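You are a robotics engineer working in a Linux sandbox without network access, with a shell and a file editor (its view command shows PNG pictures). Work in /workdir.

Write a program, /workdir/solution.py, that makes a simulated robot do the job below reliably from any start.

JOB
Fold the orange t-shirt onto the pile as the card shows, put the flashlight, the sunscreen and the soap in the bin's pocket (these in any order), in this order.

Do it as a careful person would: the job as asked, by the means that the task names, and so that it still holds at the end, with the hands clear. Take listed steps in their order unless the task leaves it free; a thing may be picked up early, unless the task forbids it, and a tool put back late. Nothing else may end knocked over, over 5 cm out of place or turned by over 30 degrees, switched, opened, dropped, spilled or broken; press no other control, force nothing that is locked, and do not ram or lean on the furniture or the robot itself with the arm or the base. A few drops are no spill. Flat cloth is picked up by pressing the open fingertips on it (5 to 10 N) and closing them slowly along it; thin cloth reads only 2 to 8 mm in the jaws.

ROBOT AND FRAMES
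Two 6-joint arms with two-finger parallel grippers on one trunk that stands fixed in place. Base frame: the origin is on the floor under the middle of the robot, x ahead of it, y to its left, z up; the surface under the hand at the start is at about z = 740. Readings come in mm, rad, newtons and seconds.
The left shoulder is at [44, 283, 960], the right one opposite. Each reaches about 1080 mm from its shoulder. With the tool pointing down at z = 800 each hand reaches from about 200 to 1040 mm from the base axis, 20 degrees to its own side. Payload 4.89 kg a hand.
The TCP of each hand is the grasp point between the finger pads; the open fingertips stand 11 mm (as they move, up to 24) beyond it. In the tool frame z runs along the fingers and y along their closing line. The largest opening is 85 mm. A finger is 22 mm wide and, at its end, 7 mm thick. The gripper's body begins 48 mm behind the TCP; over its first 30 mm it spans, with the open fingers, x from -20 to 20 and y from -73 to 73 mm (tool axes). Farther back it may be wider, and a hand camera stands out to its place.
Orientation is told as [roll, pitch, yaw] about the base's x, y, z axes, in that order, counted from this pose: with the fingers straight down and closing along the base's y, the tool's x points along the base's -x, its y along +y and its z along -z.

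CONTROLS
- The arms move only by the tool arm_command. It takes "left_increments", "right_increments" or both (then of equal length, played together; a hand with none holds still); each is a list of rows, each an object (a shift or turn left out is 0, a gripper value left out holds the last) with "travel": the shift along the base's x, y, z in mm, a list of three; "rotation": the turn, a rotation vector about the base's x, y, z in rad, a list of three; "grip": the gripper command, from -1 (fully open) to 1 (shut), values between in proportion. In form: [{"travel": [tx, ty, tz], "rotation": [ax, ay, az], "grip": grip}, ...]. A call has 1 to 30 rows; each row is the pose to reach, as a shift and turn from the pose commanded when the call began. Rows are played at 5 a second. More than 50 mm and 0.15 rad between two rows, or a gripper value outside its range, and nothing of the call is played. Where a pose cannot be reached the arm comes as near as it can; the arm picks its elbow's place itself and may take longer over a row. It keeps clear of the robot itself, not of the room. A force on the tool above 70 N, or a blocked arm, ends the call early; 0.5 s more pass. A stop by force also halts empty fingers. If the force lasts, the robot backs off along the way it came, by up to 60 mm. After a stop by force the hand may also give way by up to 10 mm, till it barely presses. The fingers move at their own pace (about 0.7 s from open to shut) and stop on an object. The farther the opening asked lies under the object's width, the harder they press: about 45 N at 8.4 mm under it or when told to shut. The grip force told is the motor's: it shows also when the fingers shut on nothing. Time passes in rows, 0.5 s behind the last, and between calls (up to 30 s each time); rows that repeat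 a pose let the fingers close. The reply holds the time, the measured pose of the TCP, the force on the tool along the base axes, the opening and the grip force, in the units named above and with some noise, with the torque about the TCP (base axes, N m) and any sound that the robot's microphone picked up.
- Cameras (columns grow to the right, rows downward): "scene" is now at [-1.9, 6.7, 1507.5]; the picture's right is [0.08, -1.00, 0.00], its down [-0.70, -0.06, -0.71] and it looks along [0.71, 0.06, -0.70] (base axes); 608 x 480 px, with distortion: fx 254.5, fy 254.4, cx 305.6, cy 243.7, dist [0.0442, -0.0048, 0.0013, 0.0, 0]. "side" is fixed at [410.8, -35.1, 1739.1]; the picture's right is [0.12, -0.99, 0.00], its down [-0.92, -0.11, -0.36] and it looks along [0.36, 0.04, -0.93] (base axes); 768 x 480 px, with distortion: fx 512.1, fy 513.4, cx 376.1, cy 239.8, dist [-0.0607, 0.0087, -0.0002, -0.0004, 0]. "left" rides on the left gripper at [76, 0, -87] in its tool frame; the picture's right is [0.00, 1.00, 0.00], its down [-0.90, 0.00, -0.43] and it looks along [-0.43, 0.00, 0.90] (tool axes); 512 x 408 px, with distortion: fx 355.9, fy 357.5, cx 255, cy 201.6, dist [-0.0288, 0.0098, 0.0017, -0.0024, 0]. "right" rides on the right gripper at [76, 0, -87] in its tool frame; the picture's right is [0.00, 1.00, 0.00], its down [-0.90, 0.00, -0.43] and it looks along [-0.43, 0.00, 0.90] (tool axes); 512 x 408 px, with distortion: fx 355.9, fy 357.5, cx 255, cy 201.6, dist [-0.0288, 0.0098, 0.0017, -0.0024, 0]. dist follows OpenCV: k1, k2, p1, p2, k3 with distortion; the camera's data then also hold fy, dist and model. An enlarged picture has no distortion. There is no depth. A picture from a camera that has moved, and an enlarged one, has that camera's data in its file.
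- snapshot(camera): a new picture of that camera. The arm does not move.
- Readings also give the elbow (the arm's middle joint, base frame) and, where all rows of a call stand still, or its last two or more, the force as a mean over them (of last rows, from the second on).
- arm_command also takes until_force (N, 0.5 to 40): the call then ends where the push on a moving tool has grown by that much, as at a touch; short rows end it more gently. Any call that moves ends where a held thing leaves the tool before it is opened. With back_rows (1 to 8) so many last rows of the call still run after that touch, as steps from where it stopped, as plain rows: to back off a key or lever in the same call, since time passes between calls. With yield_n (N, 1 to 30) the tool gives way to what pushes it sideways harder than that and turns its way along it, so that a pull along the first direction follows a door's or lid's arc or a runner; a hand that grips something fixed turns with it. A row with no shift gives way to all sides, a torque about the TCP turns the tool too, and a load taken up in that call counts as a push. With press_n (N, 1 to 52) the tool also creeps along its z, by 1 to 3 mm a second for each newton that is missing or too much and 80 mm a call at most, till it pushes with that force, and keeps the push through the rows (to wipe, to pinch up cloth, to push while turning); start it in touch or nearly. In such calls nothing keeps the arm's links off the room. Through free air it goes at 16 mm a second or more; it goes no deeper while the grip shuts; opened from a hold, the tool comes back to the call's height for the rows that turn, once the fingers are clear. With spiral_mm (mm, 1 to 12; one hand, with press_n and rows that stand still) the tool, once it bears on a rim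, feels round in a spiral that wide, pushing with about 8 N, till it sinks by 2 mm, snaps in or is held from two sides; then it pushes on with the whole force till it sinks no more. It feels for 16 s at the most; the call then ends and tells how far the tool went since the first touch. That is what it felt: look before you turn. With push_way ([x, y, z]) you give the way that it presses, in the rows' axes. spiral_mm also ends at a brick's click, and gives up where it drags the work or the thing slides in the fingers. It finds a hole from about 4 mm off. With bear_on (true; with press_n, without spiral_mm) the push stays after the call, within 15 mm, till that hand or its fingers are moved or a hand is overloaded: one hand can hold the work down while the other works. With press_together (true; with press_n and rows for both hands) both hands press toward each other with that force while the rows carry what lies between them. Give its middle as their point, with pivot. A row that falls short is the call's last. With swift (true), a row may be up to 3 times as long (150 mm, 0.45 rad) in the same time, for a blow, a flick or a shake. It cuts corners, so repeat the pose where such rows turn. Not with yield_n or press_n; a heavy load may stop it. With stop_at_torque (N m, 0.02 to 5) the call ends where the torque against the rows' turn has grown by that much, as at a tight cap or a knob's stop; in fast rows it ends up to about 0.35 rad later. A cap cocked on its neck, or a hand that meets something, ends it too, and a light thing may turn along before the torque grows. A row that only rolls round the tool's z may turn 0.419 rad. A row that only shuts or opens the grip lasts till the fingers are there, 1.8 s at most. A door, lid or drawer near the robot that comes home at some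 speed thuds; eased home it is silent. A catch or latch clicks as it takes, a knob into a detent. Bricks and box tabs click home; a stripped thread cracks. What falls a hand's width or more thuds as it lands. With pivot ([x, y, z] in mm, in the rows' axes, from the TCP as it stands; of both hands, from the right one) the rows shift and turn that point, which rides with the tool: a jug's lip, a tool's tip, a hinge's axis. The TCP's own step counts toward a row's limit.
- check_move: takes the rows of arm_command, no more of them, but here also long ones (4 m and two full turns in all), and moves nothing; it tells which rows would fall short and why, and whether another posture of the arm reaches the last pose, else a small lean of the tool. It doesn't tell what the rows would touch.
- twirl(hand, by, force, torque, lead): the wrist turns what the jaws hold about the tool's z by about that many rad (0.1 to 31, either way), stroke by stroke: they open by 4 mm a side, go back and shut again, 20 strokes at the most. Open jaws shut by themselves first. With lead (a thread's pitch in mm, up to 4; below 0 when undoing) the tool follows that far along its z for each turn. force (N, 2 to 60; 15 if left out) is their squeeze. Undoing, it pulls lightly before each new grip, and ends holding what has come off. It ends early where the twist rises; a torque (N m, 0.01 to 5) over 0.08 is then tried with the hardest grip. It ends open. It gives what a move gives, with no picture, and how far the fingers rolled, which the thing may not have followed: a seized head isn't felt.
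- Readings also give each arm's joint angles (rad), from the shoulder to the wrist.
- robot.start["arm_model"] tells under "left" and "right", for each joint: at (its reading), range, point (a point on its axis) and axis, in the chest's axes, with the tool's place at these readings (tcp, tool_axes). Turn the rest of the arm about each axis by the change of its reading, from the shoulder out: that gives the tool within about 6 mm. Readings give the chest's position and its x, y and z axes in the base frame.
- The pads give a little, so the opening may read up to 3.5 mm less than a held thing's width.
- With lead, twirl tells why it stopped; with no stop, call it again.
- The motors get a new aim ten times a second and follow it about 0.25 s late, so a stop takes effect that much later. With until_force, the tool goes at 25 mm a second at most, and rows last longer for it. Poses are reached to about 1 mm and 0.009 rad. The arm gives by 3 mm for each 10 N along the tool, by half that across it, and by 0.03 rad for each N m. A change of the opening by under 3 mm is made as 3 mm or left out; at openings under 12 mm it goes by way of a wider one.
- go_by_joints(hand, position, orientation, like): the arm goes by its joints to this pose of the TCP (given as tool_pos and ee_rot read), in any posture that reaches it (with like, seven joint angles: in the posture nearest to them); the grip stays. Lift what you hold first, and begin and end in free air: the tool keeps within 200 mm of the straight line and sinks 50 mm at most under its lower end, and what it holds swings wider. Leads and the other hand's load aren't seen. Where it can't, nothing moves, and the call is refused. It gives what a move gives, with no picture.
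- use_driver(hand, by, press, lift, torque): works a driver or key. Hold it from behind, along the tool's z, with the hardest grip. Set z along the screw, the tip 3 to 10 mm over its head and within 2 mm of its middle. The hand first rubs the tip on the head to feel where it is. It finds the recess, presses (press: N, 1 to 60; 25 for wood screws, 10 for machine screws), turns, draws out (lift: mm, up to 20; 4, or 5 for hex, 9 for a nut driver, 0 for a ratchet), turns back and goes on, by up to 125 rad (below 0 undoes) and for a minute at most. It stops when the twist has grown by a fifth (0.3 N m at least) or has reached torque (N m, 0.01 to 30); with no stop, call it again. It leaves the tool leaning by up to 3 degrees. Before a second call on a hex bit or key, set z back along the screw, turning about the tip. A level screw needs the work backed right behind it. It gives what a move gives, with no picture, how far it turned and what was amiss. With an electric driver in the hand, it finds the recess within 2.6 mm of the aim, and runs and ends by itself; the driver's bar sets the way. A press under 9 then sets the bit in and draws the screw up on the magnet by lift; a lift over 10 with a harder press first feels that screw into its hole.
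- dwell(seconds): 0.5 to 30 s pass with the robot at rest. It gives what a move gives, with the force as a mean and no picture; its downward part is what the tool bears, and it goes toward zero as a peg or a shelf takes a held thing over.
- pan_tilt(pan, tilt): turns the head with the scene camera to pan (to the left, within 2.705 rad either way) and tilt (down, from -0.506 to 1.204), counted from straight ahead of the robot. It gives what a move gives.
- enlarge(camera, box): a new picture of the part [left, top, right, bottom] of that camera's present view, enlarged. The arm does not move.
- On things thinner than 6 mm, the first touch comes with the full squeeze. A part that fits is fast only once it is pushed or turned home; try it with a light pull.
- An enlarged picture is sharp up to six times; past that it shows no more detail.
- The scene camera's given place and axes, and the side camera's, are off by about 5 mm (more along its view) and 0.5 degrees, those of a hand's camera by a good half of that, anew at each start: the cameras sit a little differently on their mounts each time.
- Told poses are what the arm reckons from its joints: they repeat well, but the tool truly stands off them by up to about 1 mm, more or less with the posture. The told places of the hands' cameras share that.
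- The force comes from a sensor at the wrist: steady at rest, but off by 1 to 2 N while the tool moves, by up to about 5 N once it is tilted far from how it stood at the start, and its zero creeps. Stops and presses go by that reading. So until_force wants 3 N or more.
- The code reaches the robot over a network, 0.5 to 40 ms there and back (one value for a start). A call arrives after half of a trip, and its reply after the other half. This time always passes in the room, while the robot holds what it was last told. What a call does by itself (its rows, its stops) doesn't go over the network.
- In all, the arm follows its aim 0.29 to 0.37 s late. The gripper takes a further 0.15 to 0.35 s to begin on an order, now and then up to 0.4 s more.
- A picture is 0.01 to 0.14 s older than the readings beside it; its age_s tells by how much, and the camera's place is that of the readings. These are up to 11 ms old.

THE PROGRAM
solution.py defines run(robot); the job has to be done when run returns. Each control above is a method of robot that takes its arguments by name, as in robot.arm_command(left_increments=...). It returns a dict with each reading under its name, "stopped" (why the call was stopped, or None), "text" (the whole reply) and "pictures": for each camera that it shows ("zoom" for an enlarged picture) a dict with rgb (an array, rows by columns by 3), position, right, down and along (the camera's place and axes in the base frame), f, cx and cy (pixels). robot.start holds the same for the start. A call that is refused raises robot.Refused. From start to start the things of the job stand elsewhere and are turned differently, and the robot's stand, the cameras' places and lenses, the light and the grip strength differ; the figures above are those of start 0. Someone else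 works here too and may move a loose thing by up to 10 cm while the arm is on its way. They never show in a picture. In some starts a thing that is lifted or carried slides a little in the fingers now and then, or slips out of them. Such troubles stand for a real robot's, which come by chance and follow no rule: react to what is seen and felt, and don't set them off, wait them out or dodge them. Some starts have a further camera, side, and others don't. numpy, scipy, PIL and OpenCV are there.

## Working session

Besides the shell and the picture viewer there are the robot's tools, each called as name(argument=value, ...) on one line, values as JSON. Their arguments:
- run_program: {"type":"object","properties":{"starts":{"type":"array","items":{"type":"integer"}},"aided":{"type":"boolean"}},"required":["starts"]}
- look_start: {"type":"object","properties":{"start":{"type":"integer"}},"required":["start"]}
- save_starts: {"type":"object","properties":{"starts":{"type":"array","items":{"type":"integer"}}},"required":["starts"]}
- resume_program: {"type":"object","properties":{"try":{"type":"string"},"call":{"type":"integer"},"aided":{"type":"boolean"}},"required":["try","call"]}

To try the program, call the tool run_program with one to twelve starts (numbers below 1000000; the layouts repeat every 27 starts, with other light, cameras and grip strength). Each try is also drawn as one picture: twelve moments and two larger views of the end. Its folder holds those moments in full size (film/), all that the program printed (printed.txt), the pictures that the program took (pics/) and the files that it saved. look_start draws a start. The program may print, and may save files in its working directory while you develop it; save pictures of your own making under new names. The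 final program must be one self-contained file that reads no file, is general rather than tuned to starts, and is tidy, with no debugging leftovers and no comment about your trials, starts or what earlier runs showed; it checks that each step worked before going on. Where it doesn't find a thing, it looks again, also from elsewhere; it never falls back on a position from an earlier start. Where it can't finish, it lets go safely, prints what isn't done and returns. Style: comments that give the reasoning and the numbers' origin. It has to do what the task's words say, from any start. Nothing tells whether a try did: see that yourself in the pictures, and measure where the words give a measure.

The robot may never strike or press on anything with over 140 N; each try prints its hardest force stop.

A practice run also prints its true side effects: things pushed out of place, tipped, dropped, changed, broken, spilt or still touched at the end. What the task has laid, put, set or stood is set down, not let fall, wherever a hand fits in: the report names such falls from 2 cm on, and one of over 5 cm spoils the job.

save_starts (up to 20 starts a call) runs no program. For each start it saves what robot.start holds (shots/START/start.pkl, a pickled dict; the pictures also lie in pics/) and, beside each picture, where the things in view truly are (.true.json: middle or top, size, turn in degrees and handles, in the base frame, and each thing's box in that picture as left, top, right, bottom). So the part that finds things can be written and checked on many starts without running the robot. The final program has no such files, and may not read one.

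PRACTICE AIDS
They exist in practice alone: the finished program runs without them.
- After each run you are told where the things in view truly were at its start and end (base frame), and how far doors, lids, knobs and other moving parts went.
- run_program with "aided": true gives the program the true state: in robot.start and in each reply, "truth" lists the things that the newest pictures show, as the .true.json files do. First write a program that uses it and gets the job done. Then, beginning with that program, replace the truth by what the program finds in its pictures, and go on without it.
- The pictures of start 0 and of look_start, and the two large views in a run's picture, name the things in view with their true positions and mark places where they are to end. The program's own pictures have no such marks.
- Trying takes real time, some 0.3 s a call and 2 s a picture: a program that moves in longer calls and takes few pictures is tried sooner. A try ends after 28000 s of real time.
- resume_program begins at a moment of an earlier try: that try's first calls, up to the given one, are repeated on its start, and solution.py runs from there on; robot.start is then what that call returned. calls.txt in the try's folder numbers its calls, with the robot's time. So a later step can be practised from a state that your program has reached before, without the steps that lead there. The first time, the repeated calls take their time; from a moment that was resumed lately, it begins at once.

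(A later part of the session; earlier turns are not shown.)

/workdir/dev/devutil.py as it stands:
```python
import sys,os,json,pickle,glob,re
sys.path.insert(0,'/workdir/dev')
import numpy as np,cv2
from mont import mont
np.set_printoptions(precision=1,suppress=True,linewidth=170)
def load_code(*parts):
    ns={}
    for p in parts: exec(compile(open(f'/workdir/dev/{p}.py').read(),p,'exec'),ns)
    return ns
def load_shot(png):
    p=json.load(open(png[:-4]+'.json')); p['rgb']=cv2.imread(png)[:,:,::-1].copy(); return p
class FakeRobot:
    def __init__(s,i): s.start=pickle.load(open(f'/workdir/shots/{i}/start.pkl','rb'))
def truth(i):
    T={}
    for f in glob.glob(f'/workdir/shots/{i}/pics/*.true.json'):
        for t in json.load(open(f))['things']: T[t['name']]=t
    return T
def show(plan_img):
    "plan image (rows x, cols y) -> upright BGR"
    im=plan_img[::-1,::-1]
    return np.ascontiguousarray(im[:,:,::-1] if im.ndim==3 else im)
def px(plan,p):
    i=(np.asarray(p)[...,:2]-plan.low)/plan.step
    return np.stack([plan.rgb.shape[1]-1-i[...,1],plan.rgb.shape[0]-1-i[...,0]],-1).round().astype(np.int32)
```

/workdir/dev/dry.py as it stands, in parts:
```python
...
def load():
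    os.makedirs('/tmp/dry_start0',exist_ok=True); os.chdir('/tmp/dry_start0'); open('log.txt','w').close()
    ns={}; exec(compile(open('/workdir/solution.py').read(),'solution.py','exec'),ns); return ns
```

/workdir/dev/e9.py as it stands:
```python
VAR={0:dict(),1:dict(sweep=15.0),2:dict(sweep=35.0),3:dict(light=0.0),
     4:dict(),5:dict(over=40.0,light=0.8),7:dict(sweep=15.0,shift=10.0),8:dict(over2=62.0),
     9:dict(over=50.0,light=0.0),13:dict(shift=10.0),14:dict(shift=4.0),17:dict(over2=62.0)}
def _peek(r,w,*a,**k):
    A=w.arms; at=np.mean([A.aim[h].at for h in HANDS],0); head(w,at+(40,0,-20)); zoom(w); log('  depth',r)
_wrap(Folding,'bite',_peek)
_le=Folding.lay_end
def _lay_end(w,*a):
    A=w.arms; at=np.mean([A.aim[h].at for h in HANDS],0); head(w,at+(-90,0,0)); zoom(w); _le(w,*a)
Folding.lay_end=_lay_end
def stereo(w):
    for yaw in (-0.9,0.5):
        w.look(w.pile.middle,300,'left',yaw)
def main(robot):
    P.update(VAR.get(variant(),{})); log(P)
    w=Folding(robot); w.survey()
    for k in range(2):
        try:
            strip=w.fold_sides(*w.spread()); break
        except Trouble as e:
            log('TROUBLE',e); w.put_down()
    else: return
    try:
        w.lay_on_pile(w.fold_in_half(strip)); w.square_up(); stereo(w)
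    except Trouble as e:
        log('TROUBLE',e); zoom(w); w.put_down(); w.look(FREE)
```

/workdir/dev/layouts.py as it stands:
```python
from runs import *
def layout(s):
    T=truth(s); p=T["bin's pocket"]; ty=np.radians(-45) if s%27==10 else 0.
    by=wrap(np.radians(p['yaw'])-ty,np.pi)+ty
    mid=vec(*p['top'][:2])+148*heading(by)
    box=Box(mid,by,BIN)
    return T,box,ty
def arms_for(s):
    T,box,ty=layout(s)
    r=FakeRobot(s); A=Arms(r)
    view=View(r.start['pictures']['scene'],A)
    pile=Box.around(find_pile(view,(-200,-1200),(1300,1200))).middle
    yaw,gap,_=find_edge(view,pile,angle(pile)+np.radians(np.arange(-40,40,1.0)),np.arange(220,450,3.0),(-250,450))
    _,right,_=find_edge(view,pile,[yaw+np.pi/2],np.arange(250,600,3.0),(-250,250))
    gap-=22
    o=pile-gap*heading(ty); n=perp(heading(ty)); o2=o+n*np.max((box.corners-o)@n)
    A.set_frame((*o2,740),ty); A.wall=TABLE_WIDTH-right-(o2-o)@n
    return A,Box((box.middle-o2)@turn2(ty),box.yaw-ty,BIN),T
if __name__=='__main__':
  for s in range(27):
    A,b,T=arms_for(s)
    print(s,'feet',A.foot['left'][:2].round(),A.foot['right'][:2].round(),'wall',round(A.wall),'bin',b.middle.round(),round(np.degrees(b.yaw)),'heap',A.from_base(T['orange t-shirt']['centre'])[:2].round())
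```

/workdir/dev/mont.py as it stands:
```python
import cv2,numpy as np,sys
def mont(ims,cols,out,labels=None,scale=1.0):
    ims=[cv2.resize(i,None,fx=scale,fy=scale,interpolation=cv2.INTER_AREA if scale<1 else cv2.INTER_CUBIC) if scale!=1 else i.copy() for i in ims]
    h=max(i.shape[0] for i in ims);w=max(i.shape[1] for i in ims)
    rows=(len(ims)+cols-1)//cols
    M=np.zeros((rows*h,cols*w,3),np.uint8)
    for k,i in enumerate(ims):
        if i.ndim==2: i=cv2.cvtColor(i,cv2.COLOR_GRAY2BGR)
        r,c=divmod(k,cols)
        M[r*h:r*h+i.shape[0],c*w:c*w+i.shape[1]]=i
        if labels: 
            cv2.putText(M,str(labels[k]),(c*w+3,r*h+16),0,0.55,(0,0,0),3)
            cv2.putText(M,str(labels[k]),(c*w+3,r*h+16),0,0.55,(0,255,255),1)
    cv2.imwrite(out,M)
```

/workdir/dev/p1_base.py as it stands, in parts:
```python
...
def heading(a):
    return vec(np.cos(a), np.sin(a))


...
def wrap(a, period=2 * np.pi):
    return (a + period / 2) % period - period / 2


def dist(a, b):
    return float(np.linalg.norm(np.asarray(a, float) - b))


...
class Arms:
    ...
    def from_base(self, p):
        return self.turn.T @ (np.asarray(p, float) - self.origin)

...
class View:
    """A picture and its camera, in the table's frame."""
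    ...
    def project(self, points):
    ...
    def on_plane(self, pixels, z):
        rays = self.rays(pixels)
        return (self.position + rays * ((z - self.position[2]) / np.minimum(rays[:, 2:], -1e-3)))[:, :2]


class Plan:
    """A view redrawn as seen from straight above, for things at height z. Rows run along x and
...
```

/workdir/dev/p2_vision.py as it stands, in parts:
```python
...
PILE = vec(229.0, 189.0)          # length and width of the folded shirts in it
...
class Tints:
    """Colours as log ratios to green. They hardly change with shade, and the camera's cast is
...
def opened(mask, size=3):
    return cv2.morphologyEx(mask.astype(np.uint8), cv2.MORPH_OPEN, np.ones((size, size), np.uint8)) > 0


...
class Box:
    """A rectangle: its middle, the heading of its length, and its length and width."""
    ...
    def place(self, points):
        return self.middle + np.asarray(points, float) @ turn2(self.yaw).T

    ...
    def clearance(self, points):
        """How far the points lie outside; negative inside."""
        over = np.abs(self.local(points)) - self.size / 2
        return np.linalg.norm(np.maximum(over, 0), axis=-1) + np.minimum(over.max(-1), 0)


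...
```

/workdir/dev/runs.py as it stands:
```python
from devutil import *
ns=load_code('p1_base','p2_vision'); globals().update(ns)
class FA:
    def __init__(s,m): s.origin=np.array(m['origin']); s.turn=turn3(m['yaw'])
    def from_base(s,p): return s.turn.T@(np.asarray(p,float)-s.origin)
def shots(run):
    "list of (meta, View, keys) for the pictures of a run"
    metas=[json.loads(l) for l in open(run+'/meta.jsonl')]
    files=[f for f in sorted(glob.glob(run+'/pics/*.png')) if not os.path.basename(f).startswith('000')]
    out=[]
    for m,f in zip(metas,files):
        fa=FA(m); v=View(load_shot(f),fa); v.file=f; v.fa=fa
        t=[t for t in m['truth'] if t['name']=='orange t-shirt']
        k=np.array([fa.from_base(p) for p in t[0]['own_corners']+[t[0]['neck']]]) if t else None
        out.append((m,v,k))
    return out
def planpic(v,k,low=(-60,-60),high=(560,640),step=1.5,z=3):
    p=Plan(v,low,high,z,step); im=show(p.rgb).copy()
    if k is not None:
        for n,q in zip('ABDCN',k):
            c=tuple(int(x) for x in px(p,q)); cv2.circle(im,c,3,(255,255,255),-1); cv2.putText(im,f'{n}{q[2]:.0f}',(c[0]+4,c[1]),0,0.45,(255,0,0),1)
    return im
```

```bash
cd /workdir/dev; cat > it0.py <<'E'
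from layouts import *
import layouts
ims=[];lab=[]
for s in range(27):
    A,b,T=arms_for(s)
    o=[]
    it={}
    for n in ('flashlight','sunscreen','soap'):
        t=T[n]; c=A.from_base(t['centre']); it[n]=c
        o.append(f"{n[:3]} {c[:2].round()} yaw{t['yaw']:.0f} tilt{t['tilt']} binclr{b.clearance(c):.0f} sz{t['size']}")
    print(s,'Rfoot',A.foot['right'][:2].round(),' | '.join(o),'mind',round(min(dist(a[:2],c[:2]) for a,c in itertools.combinations(it.values(),2))))
    v=View(A.robot.start['pictures']['side'],A) if 'side' in A.robot.start['pictures'] else None
    if v is not None and len(ims)<8:
        ims.append(show(Plan(v,(-30,-720),(560,30),15,1.6).rgb)); lab.append(str(s))
mont(ims,4,'/workdir/view/a.png',lab,1.0)
E
python3 it0.py | sed 's/sz\[[^]]*\]//g'; python3 -c "
from devutil import *
print({(n,tuple(truth(s)[n]['size'])) for s in range(30) for n in ('flashlight','sunscreen','soap',\"bin's pocket\")})
print({n for s in range(30) for n in truth(s)})"
```

```text
0 Rfoot [-518. -606.] fla [ 184. -520.] yaw-36 tilt93 binclr226  | sun [ 304. -481.] yaw-111 tilt0 binclr167  | soa [ 179. -390.] yaw-84 tilt0 binclr99  mind 126
1 Rfoot [-572. -440.] fla [ 290. -435.] yaw94 tilt93 binclr163  | sun [ 275. -331.] yaw-160 tilt0 binclr58  | soa [ 104. -411.] yaw-66 tilt0 binclr129  mind 105
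2 Rfoot [-560. -527.] fla [ 328. -410.] yaw61 tilt93 binclr85  | sun [ 247. -465.] yaw44 tilt0 binclr156  | soa [ 116. -483.] yaw-57 tilt0 binclr201  mind 98
3 Rfoot [-548. -536.] fla [ 195. -468.] yaw-154 tilt93 binclr171  | sun [ 111. -448.] yaw68 tilt0 binclr143  | soa [ 242. -375.] yaw90 tilt0 binclr83  mind 86
4 Rfoot [-511. -444.] fla [ 371. -375.] yaw13 tilt93 binclr104  | sun [ 163. -311.] yaw-159 tilt0 binclr44  | soa [ 146. -463.] yaw118 tilt0 binclr196  mind 153
5 Rfoot [-526. -425.] fla [  48. -340.] yaw-159 tilt93 binclr50  | sun [ 233. -331.] yaw97 tilt0 binclr51  | soa [ 152. -384.] yaw107 tilt0 binclr98  mind 97
6 Rfoot [-562. -458.] fla [ 260. -361.] yaw139 tilt93 binclr83  | sun [  46. -302.] yaw-83 tilt0 binclr49  | soa [ 117. -394.] yaw-75 tilt0 binclr126  mind 116
7 Rfoot [-564. -610.] fla [ 273. -453.] yaw71 tilt93 binclr155  | sun [ 314. -547.] yaw-134 tilt0 binclr243  | soa [ 154. -428.] yaw99 tilt0 binclr147  mind 103
8 Rfoot [-513. -623.] fla [ 373. -446.] yaw-180 tilt93 binclr160  | sun [  53. -428.] yaw-163 tilt0 binclr86  | soa [ 177. -424.] yaw92 tilt0 binclr95  mind 124
9 Rfoot [-531. -585.] fla [ 255. -394.] yaw100 tilt93 binclr101  | sun [  67. -422.] yaw42 tilt0 binclr100  | soa [ 122. -507.] yaw109 tilt0 binclr192  mind 101
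10 Rfoot [-229. -279.] fla [ 292. -384.] yaw-144 tilt93 binclr106  | sun [  49. -348.] yaw-150 tilt0 binclr49  | soa [ 162. -362.] yaw-141 tilt0 binclr73  mind 113
11 Rfoot [-516. -558.] fla [ 349. -332.] yaw39 tilt93 binclr68  | sun [  47. -432.] yaw28 tilt0 binclr168  | soa [ 179. -380.] yaw-42 tilt0 binclr114  mind 142
12 Rfoot [-565. -588.] fla [ 277. -384.] yaw-95 tilt93 binclr96  | sun [ 149. -515.] yaw1 tilt0 binclr211  | soa [  99. -426.] yaw-55 tilt0 binclr116  mind 102
13 Rfoot [-520. -642.] fla [ 292. -435.] yaw-107 tilt93 binclr149  | sun [  62. -520.] yaw-52 tilt0 binclr202  | soa [ 113. -409.] yaw94 tilt0 binclr99  mind 122
14 Rfoot [-518. -700.] fla [ 312. -436.] yaw-85 tilt93 binclr106  | sun [ 183. -457.] yaw-80 tilt0 binclr155  | soa [  81. -404.] yaw-62 tilt0 binclr127  mind 115
15 Rfoot [-512. -541.] fla [ 236. -479.] yaw-15 tilt93 binclr196  | sun [ 177. -368.] yaw-113 tilt0 binclr81  | soa [  84. -514.] yaw142 tilt0 binclr218  mind 126
16 Rfoot [-519. -573.] fla [ 313. -352.] yaw125 tilt93 binclr78  | sun [ 143. -493.] yaw-163 tilt0 binclr225  | soa [ 200. -381.] yaw-113 tilt0 binclr111  mind 117
17 Rfoot [-513. -643.] fla [ 314. -444.] yaw-5 tilt93 binclr174  | sun [ 142. -558.] yaw34 tilt0 binclr282  | soa [ 145. -437.] yaw179 tilt0 binclr161  mind 121
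18 Rfoot [-519. -595.] fla [ 288. -343.] yaw167 tilt93 binclr74  | sun [ 204. -393.] yaw75 tilt0 binclr123  | soa [ 124. -487.] yaw-153 tilt0 binclr216  mind 98
19 Rfoot [-559. -565.] fla [ 193. -410.] yaw13 tilt93 binclr96  | sun [ 256. -515.] yaw-147 tilt0 binclr210  | soa [ 150. -510.] yaw-48 tilt0 binclr187  mind 106
20 Rfoot [-506. -498.] fla [ 232. -470.] yaw-97 tilt93 binclr140  | sun [ 392. -462.] yaw20 tilt0 binclr173  | soa [  95. -470.] yaw121 tilt0 binclr111  mind 137
21 Rfoot [-504. -660.] fla [ 333. -395.] yaw-33 tilt93 binclr120  | sun [ 248. -347.] yaw-101 tilt0 binclr66  | soa [ 105. -408.] yaw52 tilt0 binclr117  mind 98
22 Rfoot [-521. -641.] fla [ 231. -416.] yaw-160 tilt93 binclr99  | sun [ 118. -395.] yaw176 tilt0 binclr53  | soa [  55. -496.] yaw116 tilt0 binclr152  mind 115
23 Rfoot [-526. -481.] fla [ 162. -389.] yaw-140 tilt93 binclr107  | sun [ 265. -442.] yaw146 tilt0 binclr143  | soa [  50. -419.] yaw136 tilt0 binclr154  mind 116
24 Rfoot [-524. -649.] fla [ 281. -360.] yaw-8 tilt93 binclr80  | sun [ 226. -528.] yaw63 tilt0 binclr252  | soa [ 157. -356.] yaw113 tilt0 binclr85  mind 124
25 Rfoot [-521. -568.] fla [ 216. -477.] yaw-170 tilt93 binclr191  | sun [ 367. -404.] yaw-168 tilt0 binclr103  | soa [ 157. -385.] yaw-160 tilt0 binclr106  mind 109
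26 Rfoot [-583. -511.] fla [ 336. -429.] yaw10 tilt93 binclr147  | sun [ 291. -345.] yaw160 tilt0 binclr65  | soa [ 137. -500.] yaw114 tilt0 binclr228  mind 95
{("bin's pocket", (94.0, 252.0)), ('flashlight', (33.0, 33.0, 90.0)), ('soap', (52.0, 84.0, 28.0)), ('sunscreen', (44.0, 26.0, 94.0))}
{'soap', "bin's pocket", 'sunscreen', 'folded green t-shirt', 'flashlight', 'orange t-shirt', 'camp bin'}
```

View /workdir/view/a.png

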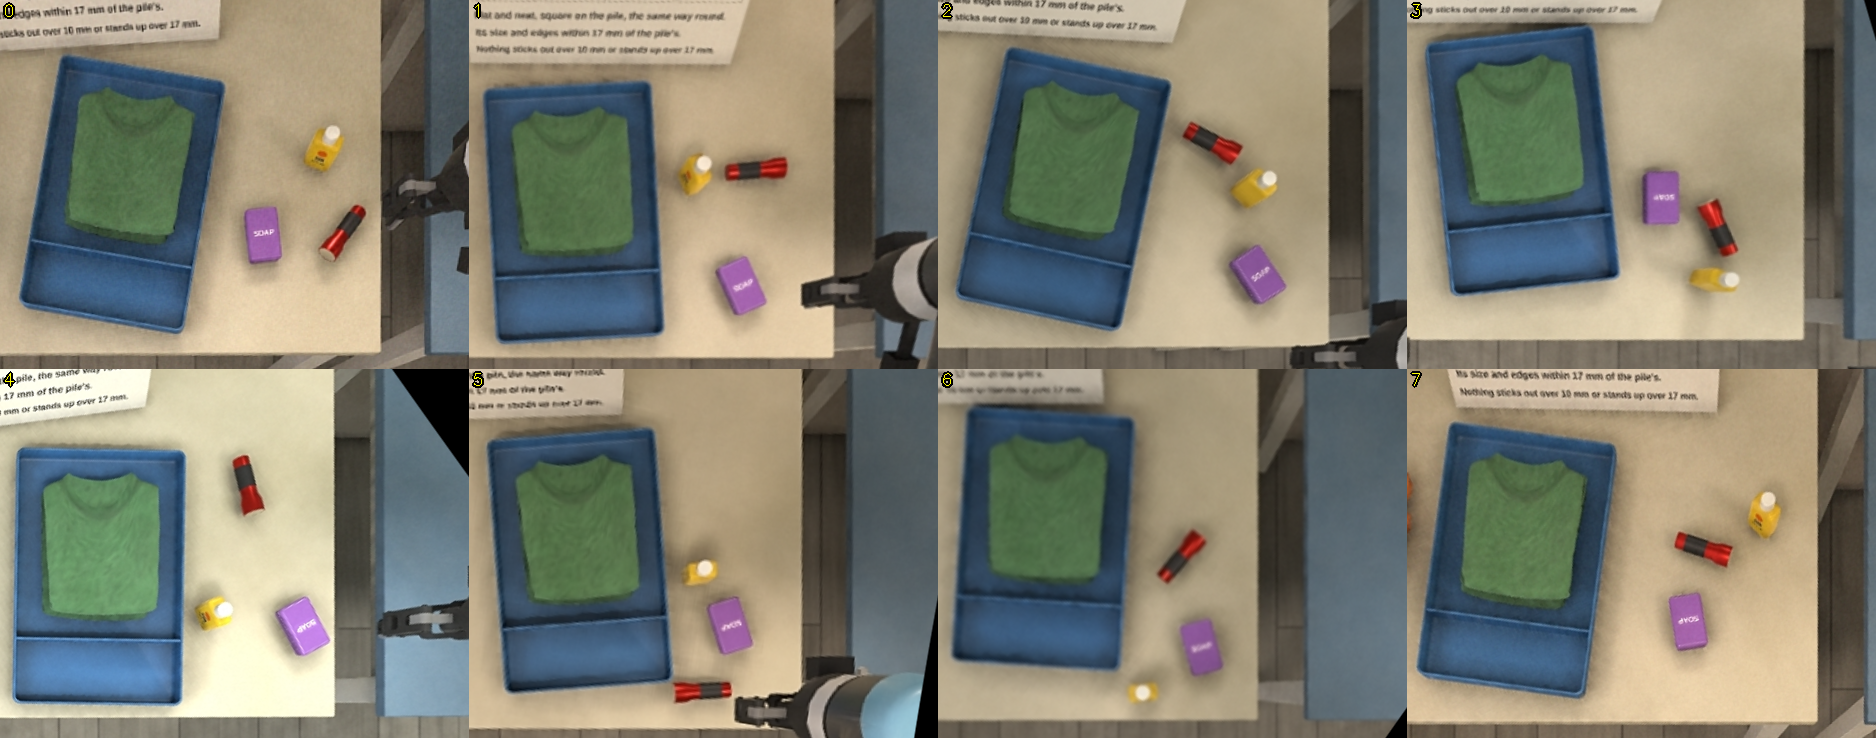

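```bash
cd /workdir/dev; cat > it1.py <<'E'
from layouts import *
ims=[];lab=[]
for s in range(30):
    for cam in ('right',):
        tr=json.load(open(f'/workdir/shots/{s}/pics/000_{cam}.true.json'))['things']
        im=cv2.imread(f'/workdir/shots/{s}/pics/000_{cam}.png'); T=Tints(im[:,:,::-1])
        for t in tr:
            if t['name'] in('flashlight','sunscreen','soap') and 'box' in t:
                l,u,r,b=t['box']; c=((l+r)//2,(u+b)//2)
                if l<3 or u<3 or r>508 or b>300: continue
                ims.append(cv2.resize(cv2.getRectSubPix(im,(130,130),c),None,fx=2,fy=2,interpolation=cv2.INTER_CUBIC)); lab.append(f"{s} {t['yaw']}")
                d=np.hypot(T.red,T.blue)[u:b,l:r]; m=d>0.6*np.percentile(d,95)
                print(s,t['name'],np.percentile(T.red[u:b,l:r][m],(10,50,90)).round(2).tolist(),np.percentile(T.blue[u:b,l:r][m],(10,50,90)).round(2).tolist())
mont(ims[:28],7,'/workdir/view/a.png',lab[:28],1.0)
E
python3 it1.py | sort -k2,2 | head -60
```

```text
0 flashlight [1.09, 1.47, 1.62] [-0.22, -0.13, -0.02]
10 flashlight [1.11, 1.44, 1.64] [-0.29, -0.14, 0.01]
13 flashlight [1.15, 1.48, 1.7] [-0.38, -0.19, -0.05]
19 flashlight [1.01, 1.34, 1.57] [-0.26, -0.13, 0.02]
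23 flashlight [1.04, 1.4, 1.57] [-0.26, -0.07, 0.02]
25 flashlight [1.05, 1.46, 1.57] [-0.21, -0.13, -0.02]
27 flashlight [1.03, 1.41, 1.58] [-0.21, -0.12, 0.04]
5 flashlight [1.13, 1.45, 1.69] [-0.35, -0.18, -0.02]
0 soap [0.29, 0.38, 0.4] [0.57, 0.74, 0.76]
1 soap [0.3, 0.37, 0.38] [0.61, 0.72, 0.74]
10 soap [0.27, 0.34, 0.37] [0.58, 0.73, 0.77]
11 soap [0.27, 0.35, 0.36] [0.56, 0.7, 0.72]
13 soap [0.29, 0.37, 0.38] [0.6, 0.73, 0.75]
14 soap [0.28, 0.36, 0.38] [0.57, 0.71, 0.72]
15 soap [0.26, 0.32, 0.36] [0.56, 0.65, 0.7]
18 soap [0.23, 0.3, 0.33] [0.49, 0.6, 0.64]
19 soap [0.28, 0.35, 0.37] [0.57, 0.7, 0.72]
2 soap [0.25, 0.31, 0.35] [0.53, 0.64, 0.7]
20 soap [0.24, 0.32, 0.36] [0.53, 0.65, 0.69]
21 soap [0.27, 0.34, 0.36] [0.54, 0.67, 0.7]
22 soap [0.29, 0.37, 0.38] [0.6, 0.72, 0.74]
23 soap [0.28, 0.36, 0.38] [0.6, 0.71, 0.73]
24 soap [0.29, 0.37, 0.38] [0.57, 0.72, 0.73]
25 soap [0.28, 0.37, 0.39] [0.57, 0.72, 0.75]
26 soap [0.25, 0.31, 0.34] [0.53, 0.65, 0.7]
27 soap [0.28, 0.38, 0.39] [0.57, 0.73, 0.75]
28 soap [0.22, 0.3, 0.34] [0.53, 0.64, 0.7]
29 soap [0.27, 0.35, 0.37] [0.56, 0.69, 0.72]
4 soap [0.29, 0.37, 0.38] [0.61, 0.73, 0.74]
5 soap [0.29, 0.36, 0.37] [0.57, 0.7, 0.72]
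8 soap [0.28, 0.37, 0.39] [0.58, 0.73, 0.75]
9 soap [0.26, 0.32, 0.35] [0.49, 0.64, 0.69]
11 sunscreen [0.11, 0.12, 0.13] [-1.15, -0.96, -0.72]
13 sunscreen [0.11, 0.13, 0.14] [-1.11, -0.87, -0.71]
14 sunscreen [0.13, 0.16, 0.24] [-1.45, -1.23, -0.96]
16 sunscreen [0.13, 0.15, 0.16] [-1.2, -1.06, -0.86]
22 sunscreen [0.13, 0.15, 0.15] [-1.23, -1.05, -0.81]
23 sunscreen [0.13, 0.15, 0.16] [-1.22, -1.04, -0.84]
24 sunscreen [0.13, 0.15, 0.16] [-1.22, -1.14, -0.87]
3 sunscreen [0.12, 0.14, 0.16] [-1.16, -1.04, -0.74]
4 sunscreen [0.11, 0.14, 0.15] [-1.13, -0.93, -0.7]
5 sunscreen [0.12, 0.15, 0.16] [-1.31, -1.21, -0.92]
6 sunscreen [0.13, 0.15, 0.24] [-1.5, -1.27, -0.98]
8 sunscreen [0.11, 0.13, 0.14] [-1.24, -0.99, -0.76]
9 sunscreen [0.12, 0.13, 0.14] [-1.06, -0.93, -0.74]
```

View /workdir/view/a.png

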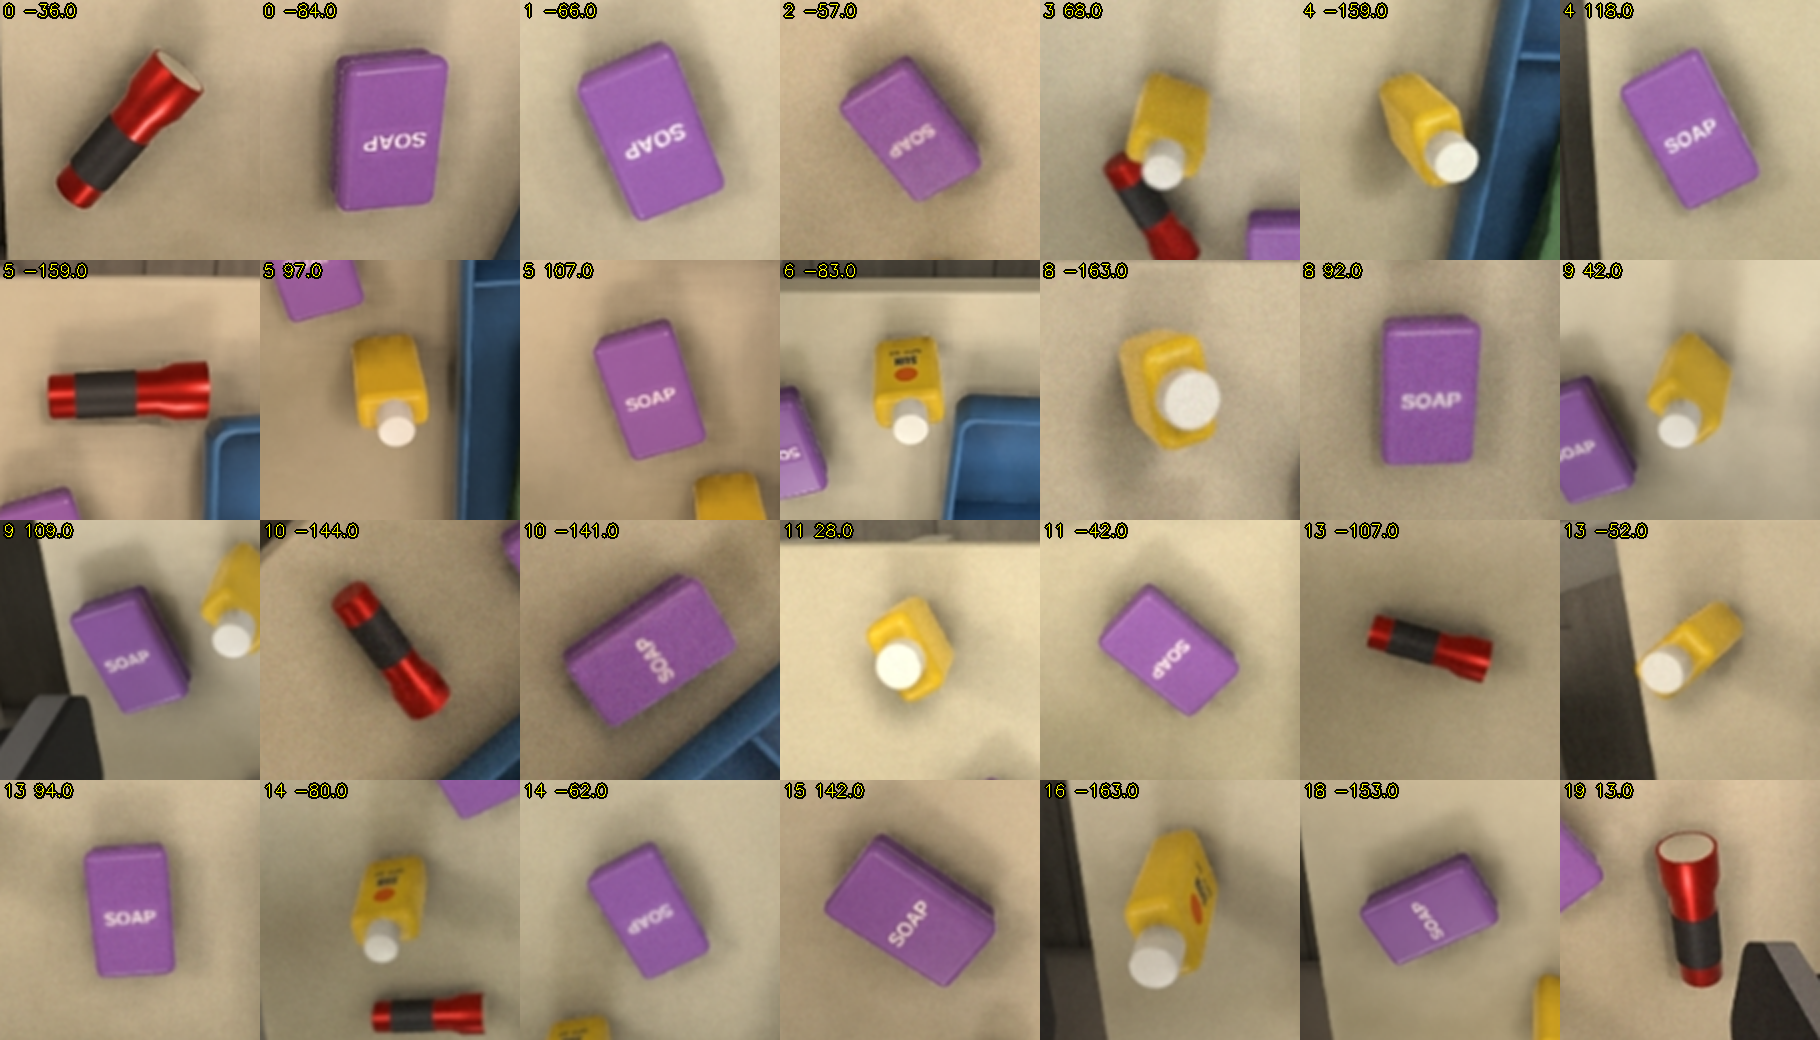

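```bash
cd /workdir/dev; mkdir -p old/v18; cp p*.py hooks.py e9.py old/v18/
cat >> p2_vision.py <<'E'


# The small things: the size of the coloured body, its length first, and how far its long edges are
# rounded off. The sunscreen's white cap adds 18 mm to its length.
BODIES = {"sunscreen": ((76, 44, 26), 4), "soap": ((84, 52, 28), 2), "flashlight": ((90, 30, 30), 9)}
CAP = 18.0


class Thing(Box):
    """A small thing's footprint, with its height and how well that fits the picture, in mm."""

    def __init__(self, name, middle, yaw, size, height, misfit=0.0):
        super().__init__(middle, yaw, size)
        self.name, self.height, self.misfit = name, height, misfit


def thing_outline(view, name, skipped):
    """The outline of the thing's colour, as cast on the table from the camera, or None. Only the
    table's right half is searched, and not the skipped box, where the shirt's print has such colours."""
    tints = Tints(view.rgb)
    # Half way to the soap's (0.35, 0.70), the sunscreen's (0.14, -1.05) and the flashlight's (1.45, -0.13).
    mask = {"soap": (tints.red > 0.14) & (tints.blue > 0.33),
            "sunscreen": (tints.blue < -0.5) & (tints.red > -0.05) & (tints.red < 0.3),
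            "flashlight": (tints.red > 0.8) & (tints.blue > -0.5)}[name]
    parts = []
    for contour in cv2.findContours(opened(mask).astype(np.uint8), cv2.RETR_EXTERNAL, cv2.CHAIN_APPROX_SIMPLE)[0]:
        outline = view.on_plane(contour[:, 0], 0.0)
        x, y = outline.mean(0)
        if -60 < x < 650 and -800 < y < 10 and skipped.clearance(view.on_plane(contour[:, 0], 70.0).mean(0)) > 0:
            parts.append((cv2.contourArea(outline.astype(np.float32)), outline))
    area, main = max(parts, key=lambda part: part[0], default=(0, None))
    if area < 300:
        return None
    # The flashlight's black grip parts its red head from its red tail.
    return np.concatenate([outline for area, outline in parts if area > 40 and dist(outline.mean(0), main.mean(0)) < 85])


def find_thing(view, name, skipped):
    """Fits the thing's body, lying on any of its faces, to its outline. None if it is not in view."""
    outline = thing_outline(view, name, skipped)
    if outline is None:
        return None
    ways = heading(np.arange(32) * np.pi / 16)
    seen, camera = (outline @ ways).max(0), view.position
    size, round_by = BODIES[name]
    body = np.array([np.multiply(signs, np.subtract(size, cut) / 2) for signs in itertools.product((-1, 1), repeat=3)
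                     for cut in ((0, 2 * round_by, 0), (0, 0, 2 * round_by))])
    fits = []
    for order in ((0, 1, 2), (1, 2, 0), (0, 2, 1)):
        corners, lying = body[:, order], np.take(size, order)
        spread = camera[2] / (camera[2] - corners[:, 2:] - lying[2] / 2)

        def misfit(p):
            cast = camera[:2] + (Box(p[:2], p[2] / 40).place(corners[:, :2]) - camera[:2]) * spread
            return (cast @ ways).max(0) - seen

        for yaw in np.arange(4) * np.pi / 4:
            fit = optimize.least_squares(misfit, [*outline.mean(0), 40 * yaw], diff_step=1e-3)
            cap = CAP * (name == "sunscreen") * np.equal(order, 0)
            fits.append(Thing(name, fit.x[:2], fit.x[2] / 40, lying[:2] + 2 * cap[:2], lying[2] + cap[2], fit.fun.std()))
    return min(fits, key=lambda thing: thing.misfit)
E
cat > it2.py <<'E'
from layouts import *
import time
for s in range(30):
    A,b,T=arms_for(s); pile=Box(b.place((53,0)),b.yaw,PILE)
    for cam in ('right',):
        v=View(A.robot.start['pictures'][cam],A)
        for n in BODIES:
            t0=time.time(); f=find_thing(v,n,pile)
            if f is None: continue
            t=T[n]; y=np.radians(t['yaw'])-A.yaw+(np.pi/2 if n=='soap' else 0)
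            print(n,s,cam,'err',f.middle-A.from_base(t['centre'])[:2],'yaw',round(np.degrees(wrap(f.yaw-y,np.pi))),f.size,f.height,'misfit %.1f'%f.misfit,'px',v.project([*f.middle,15]).round(),'%.2fs'%(time.time()-t0))
E
python3 it2.py | sort -k1,1 -k2,2n
```

```text
flashlight 0 right err [-3.1  2.9] yaw -2 [90. 30.] 30.0 misfit 1.2 px [284. 189.] 0.03s
flashlight 1 right err [0.5 1.4] yaw 3 [90. 30.] 30.0 misfit 1.8 px [267. 307.] 0.03s
flashlight 2 right err [-4.7  0.1] yaw 7 [90. 30.] 30.0 misfit 2.8 px [277. 349.] 0.04s
flashlight 3 right err [-2.1  0.3] yaw 1 [90. 30.] 30.0 misfit 2.0 px [211. 274.] 0.04s
flashlight 4 right err [ 2.7 -5.9] yaw -2 [90. 30.] 30.0 misfit 4.4 px [306. 296.] 0.04s
flashlight 5 right err [-1.8 -0.1] yaw 71 [90. 30.] 30.0 misfit 1.5 px [293. 110.] 0.03s
flashlight 6 right err [ 9.9 -5.4] yaw 1 [90. 30.] 30.0 misfit 1.5 px [226. 350.] 0.03s
flashlight 8 right err [6.5 1.5] yaw 0 [90. 30.] 30.0 misfit 0.9 px [294. 322.] 0.04s
flashlight 9 right err [ 2.5 -9.1] yaw 1 [90. 30.] 30.0 misfit 1.8 px [222. 317.] 0.04s
flashlight 10 right err [-4.8  2.6] yaw -1 [90. 30.] 30.0 misfit 1.0 px [302. 233.] 0.03s
flashlight 11 right err [ 2.8 -0.2] yaw 6 [90. 30.] 30.0 misfit 3.3 px [284. 306.] 0.04s
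flashlight 13 right err [-5.2 -1.8] yaw -2 [90. 30.] 30.0 misfit 1.6 px [222. 274.] 0.04s
flashlight 14 right err [-5.2  2.6] yaw -5 [90. 30.] 30.0 misfit 2.1 px [228. 317.] 0.04s
flashlight 15 right err [-1.8 -3.7] yaw -2 [90. 30.] 30.0 misfit 4.7 px [235. 332.] 0.05s
flashlight 16 right err [ 5.6 -0.8] yaw 1 [90. 30.] 30.0 misfit 1.5 px [310. 351.] 0.03s
flashlight 18 right err [5.1 0.1] yaw 1 [90. 30.] 30.0 misfit 1.2 px [300. 340.] 0.03s
flashlight 19 right err [ 3.2 -0.1] yaw -2 [90. 30.] 30.0 misfit 3.1 px [355. 250.] 0.04s
flashlight 20 right err [2.9 1.6] yaw -4 [90. 30.] 30.0 misfit 2.1 px [167. 317.] 0.04s
flashlight 21 right err [-2.4 -7.2] yaw -4 [90. 30.] 30.0 misfit 3.3 px [250. 328.] 0.04s
flashlight 22 right err [-1.9 -2.2] yaw 0 [90. 30.] 30.0 misfit 1.1 px [279. 294.] 0.03s
flashlight 23 right err [-0.3  4. ] yaw 0 [90. 30.] 30.0 misfit 1.0 px [292. 179.] 0.03s
flashlight 24 right err [ 4.8 -7.4] yaw -3 [90. 30.] 30.0 misfit 3.2 px [318. 277.] 0.04s
flashlight 25 right err [ 5.4 -0.5] yaw 0 [90. 30.] 30.0 misfit 1.1 px [286. 243.] 0.03s
flashlight 26 right err [11.7  5.4] yaw 5 [90. 30.] 30.0 misfit 5.0 px [230. 353.] 0.06s
flashlight 27 right err [-4.5  1.7] yaw -2 [90. 30.] 30.0 misfit 1.8 px [220. 217.] 0.03s
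flashlight 28 right err [-4.7 -1.8] yaw 2 [90. 30.] 30.0 misfit 1.4 px [189. 346.] 0.03s
flashlight 29 right err [ 5.4 -1. ] yaw 6 [90. 30.] 30.0 misfit 2.2 px [253. 313.] 0.03s
soap 0 right err [-2.6  3.2] yaw -1 [84. 52.] 28.0 misfit 0.9 px [407. 186.] 0.03s
soap 1 right err [0.1 2.9] yaw 0 [84. 52.] 28.0 misfit 1.5 px [295. 168.] 0.03s
soap 2 right err [-2.4 -0.3] yaw 1 [84. 52.] 28.0 misfit 1.5 px [222. 225.] 0.04s
soap 3 right err [-5.8 -0.8] yaw 0 [84. 52.] 28.0 misfit 1.9 px [276. 298.] 0.04s
soap 4 right err [ 0.5 -3.3] yaw 0 [84. 52.] 28.0 misfit 1.0 px [244. 141.] 0.03s
soap 5 right err [-0.1 -2.1] yaw 2 [84. 52.] 28.0 misfit 1.2 px [254. 193.] 0.03s
soap 6 right err [ 5.1 -3.6] yaw 1 [84. 52.] 28.0 misfit 1.3 px [201. 278.] 0.04s
soap 7 right err [-16.4   8.6] yaw 36 [84. 52.] 28.0 misfit 6.6 px [497. 348.] 0.05s
soap 8 right err [3.7 1.5] yaw -2 [84. 52.] 28.0 misfit 1.4 px [322. 188.] 0.03s
soap 9 right err [ 2.4 -6.3] yaw 2 [84. 52.] 28.0 misfit 1.4 px [139. 243.] 0.04s
soap 10 right err [-3.7  1.2] yaw -1 [84. 52.] 28.0 misfit 1.5 px [398. 174.] 0.03s
soap 11 right err [ 1.5 -2.2] yaw 0 [84. 52.] 28.0 misfit 1.3 px [251. 204.] 0.03s
soap 12 right err [ 7.1 -0.4] yaw -1 [84. 52.] 28.0 misfit 1.9 px [484. 316.] 0.04s
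soap 13 right err [-3.5 -3. ] yaw 0 [84. 52.] 28.0 misfit 1.3 px [236. 160.] 0.04s
soap 14 right err [-1.2  1.3] yaw 2 [84. 52.] 28.0 misfit 1.3 px [246. 186.] 0.04s
soap 15 right err [-3.3 -0.7] yaw 2 [84. 52.] 28.0 misfit 1.5 px [202. 226.] 0.04s
soap 16 right err [2.7 1.8] yaw 0 [84. 52.] 28.0 misfit 1.3 px [294. 278.] 0.04s
soap 17 right err [ -2.3 -38.9] yaw -89 [84. 52.] 28.0 misfit 3.8 px [505. 347.] 0.04s
soap 18 right err [ 1.  -0.7] yaw -2 [84. 52.] 28.0 misfit 1.2 px [202. 251.] 0.04s
soap 19 right err [ 1.6 -0.1] yaw 3 [84. 52.] 28.0 misfit 1.5 px [269. 215.] 0.03s
soap 20 right err [ 2.2 -0.6] yaw 2 [84. 52.] 28.0 misfit 1.5 px [154. 237.] 0.04s
soap 21 right err [-2.3 -4.1] yaw -1 [84. 52.] 28.0 misfit 1.1 px [242. 200.] 0.03s
soap 22 right err [-2.5 -3.5] yaw 0 [84. 52.] 28.0 misfit 1.1 px [207. 162.] 0.03s
soap 23 right err [-1.1  2.4] yaw -1 [84. 52.] 28.0 misfit 1.3 px [269.  89.] 0.03s
soap 24 right err [ 3.4 -5.5] yaw -1 [84. 52.] 28.0 misfit 1.9 px [330. 195.] 0.03s
soap 25 right err [3.4 0.3] yaw 0 [84. 52.] 28.0 misfit 1.4 px [372. 195.] 0.04s
soap 26 right err [5.8 1.9] yaw -1 [84. 52.] 28.0 misfit 1.3 px [170. 245.] 0.04s
soap 27 right err [-3.8  1.1] yaw -2 [84. 52.] 28.0 misfit 1.2 px [337. 214.] 0.03s
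soap 28 right err [-3.1 -0.4] yaw 0 [84. 52.] 28.0 misfit 1.4 px [196. 252.] 0.04s
soap 29 right err [ 4.1 -2.5] yaw 1 [84. 52.] 28.0 misfit 1.3 px [195. 187.] 0.04s
sunscreen 0 right err [-7.2  2.1] yaw 10 [44. 26.] 94.0 misfit 1.9 px [312. 278.] 0.05s
sunscreen 1 right err [15.3 10.1] yaw 2 [112.  44.] 26.0 misfit 2.0 px [356. 307.] 0.05s
sunscreen 2 right err [-8.7 -0.4] yaw 23 [44. 26.] 94.0 misfit 3.0 px [239. 305.] 0.05s
sunscreen 3 right err [-6.7 -0.5] yaw 11 [44. 26.] 94.0 misfit 1.7 px [222. 217.] 0.07s
sunscreen 4 right err [-0.8 -9.8] yaw -21 [44. 26.] 94.0 misfit 2.2 px [367. 154.] 0.07s
sunscreen 5 right err [-1.9 -2.3] yaw 2 [44. 26.] 94.0 misfit 1.5 px [292. 245.] 0.06s
sunscreen 6 right err [ 2.5 -1.4] yaw -7 [44. 26.] 94.0 misfit 1.6 px [265. 236.] 0.06s
sunscreen 8 right err [3.1 2.3] yaw -6 [44. 26.] 94.0 misfit 1.6 px [328.  70.] 0.06s
sunscreen 9 right err [-1.4 -4.3] yaw 14 [44. 26.] 94.0 misfit 2.0 px [199. 204.] 0.08s
sunscreen 10 right err [-3.5  6.6] yaw 4 [112.  44.] 26.0 misfit 4.1 px [496. 117.] 0.05s
sunscreen 11 right err [ 1.  -1.8] yaw -3 [44. 26.] 94.0 misfit 1.1 px [204. 100.] 0.07s
sunscreen 13 right err [-11.1   8.1] yaw -83 [44. 26.] 94.0 misfit 2.0 px [151. 113.] 0.05s
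sunscreen 14 right err [-5.6  2.2] yaw -10 [44. 26.] 94.0 misfit 1.8 px [211. 249.] 0.06s
sunscreen 15 right err [-10.   -4.7] yaw 12 [44. 26.] 94.0 misfit 2.4 px [326. 290.] 0.05s
sunscreen 16 right err [-2.7  2.6] yaw 17 [44. 26.] 94.0 misfit 2.5 px [193. 231.] 0.05s
sunscreen 18 right err [-0.4 -0.2] yaw 4 [44. 26.] 94.0 misfit 1.8 px [269. 296.] 0.04s
sunscreen 19 right err [-4.4  0.8] yaw 23 [44. 26.] 94.0 misfit 2.5 px [264. 288.] 0.05s
sunscreen 20 right err [13.3 -5. ] yaw -31 [112.  44.] 26.0 misfit 5.9 px [179. 394.] 0.06s
sunscreen 21 right err [-6.6 -4.4] yaw 0 [44. 26.] 94.0 misfit 2.0 px [284. 284.] 0.06s
sunscreen 22 right err [-8.9 -6.4] yaw -30 [44. 26.] 94.0 misfit 2.6 px [297. 210.] 0.05s
sunscreen 23 right err [-9.3  2.1] yaw -22 [44. 26.] 94.0 misfit 2.5 px [250. 242.] 0.05s
sunscreen 24 right err [-0.2 -3.9] yaw 4 [44. 26.] 94.0 misfit 1.8 px [197. 240.] 0.05s
sunscreen 25 right err [-9.  -4.2] yaw 89 [44. 26.] 94.0 misfit 2.1 px [334. 331.] 0.05s
sunscreen 26 right err [-0.6  1.5] yaw -25 [44. 26.] 94.0 misfit 2.6 px [280. 326.] 0.04s
sunscreen 27 right err [-10.1   1.4] yaw 10 [44. 26.] 94.0 misfit 1.9 px [255. 299.] 0.04s
sunscreen 28 right err [-10.5   1.6] yaw 25 [44. 26.] 94.0 misfit 2.5 px [254. 337.] 0.04s
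sunscreen 29 right err [ 0.7 -2.2] yaw 12 [44. 26.] 94.0 misfit 2.7 px [214. 268.] 0.06s
```

```bash
cd /workdir/dev; cat > it3.py <<'E'
from layouts import *
ims=[];lab=[]
for s in range(30):
    A,b,T=arms_for(s); v=View(A.robot.start['pictures']['right'],A); t=T['sunscreen']; c=A.from_base(t['centre']); y=np.radians(t['yaw'])-A.yaw
    p=v.project(c)
    if not(30<p[0]<480 and 30<p[1]<340): continue
    K=Tints(v.rgb); q=v.project(c+(0,0,47)).round().astype(int)
    cap=(K.blue>0.09)&(K.red<0.0)&(K.red>-0.2)&(K.light>K.table_light-0.35)
    ye=(K.blue<-0.5)&(K.red>-0.05)&(K.red<0.3)
    w=np.s_[q[1]-3:q[1]+4,q[0]-3:q[0]+4]
    print(s,np.round([np.median(K.red[w]),np.median(K.blue[w]),np.median(K.light[w])-K.table_light],2).tolist(),v.rgb[q[1],q[0]])
    im=v.rgb[:,:,::-1].copy(); im2=im.copy(); im2[cap]=(255,0,0); im2[ye]=(0,160,0)
    o=[]
    for a in (im,im2):
        a=cv2.resize(cv2.getRectSubPix(a,(90,90),tuple(map(float,p))),None,fx=2.2,fy=2.2,interpolation=cv2.INTER_CUBIC)
        for z in (0,76):
            P=v.project(np.column_stack([Box(c[:2],y,(44,26)).corners,[z]*4])); cv2.polylines(a,[((P-p+45)*2.2).astype(np.int32)],True,(0,0,255),1)
        o.append(a)
    ims.append(np.hstack(o)); lab.append(str(s))
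mont(ims[:20],4,'/workdir/view/a.png',lab[:20],1.0)
E
python3 it3.py
```

```text
0 [-0.03999999910593033, 0.09000000357627869, 0.2800000011920929] [218 203 182]
1 [-0.03999999910593033, 0.07999999821186066, 0.3700000047683716] [243 234 212]
2 [-0.07000000029802322, 0.10999999940395355, 0.7200000286102295] [254 242 220]
3 [-0.05000000074505806, 0.10000000149011612, 0.6000000238418579] [231 226 218]
4 [-0.05999999865889549, 0.11999999731779099, 0.3799999952316284] [241 238 220]
5 [-0.05999999865889549, 0.11999999731779099, 0.4399999976158142] [243 224 204]
6 [-0.03999999910593033, 0.05999999865889549, 0.7900000214576721] [244 234 214]
8 [-0.05999999865889549, 0.11999999731779099, 0.3700000047683716] [233 222 210]
9 [-0.05000000074505806, 0.07999999821186066, 0.6299999952316284] [223 216 202]
11 [-0.07999999821186066, 0.12999999523162842, 0.44999998807907104] [254 255 234]
13 [-0.05000000074505806, 0.10999999940395355, 0.46000000834465027] [235 225 203]
14 [-0.05000000074505806, 0.09000000357627869, 0.46000000834465027] [206 201 184]
15 [-0.029999999329447746, 0.05999999865889549, 0.5699999928474426] [233 214 189]
16 [-0.03999999910593033, 0.09000000357627869, 0.28999999165534973] [203 193 177]
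18 [-0.05999999865889549, 0.09000000357627869, 0.7799999713897705] [239 232 214]
19 [-0.05999999865889549, 0.11999999731779099, 0.41999998688697815] [248 236 219]
21 [-0.10000000149011612, 0.07999999821186066, 0.6600000262260437] [255 251 226]
22 [-0.03999999910593033, 0.10000000149011612, 0.49000000953674316] [229 216 198]
23 [-0.03999999910593033, 0.09000000357627869, 0.3199999928474426] [237 227 208]
24 [-0.07999999821186066, 0.09000000357627869, 0.3400000035762787] [255 249 226]
27 [-0.029999999329447746, 0.07000000029802322, 0.30000001192092896] [226 217 196]
29 [-0.03999999910593033, 0.07999999821186066, 0.4000000059604645] [226 221 204]
```

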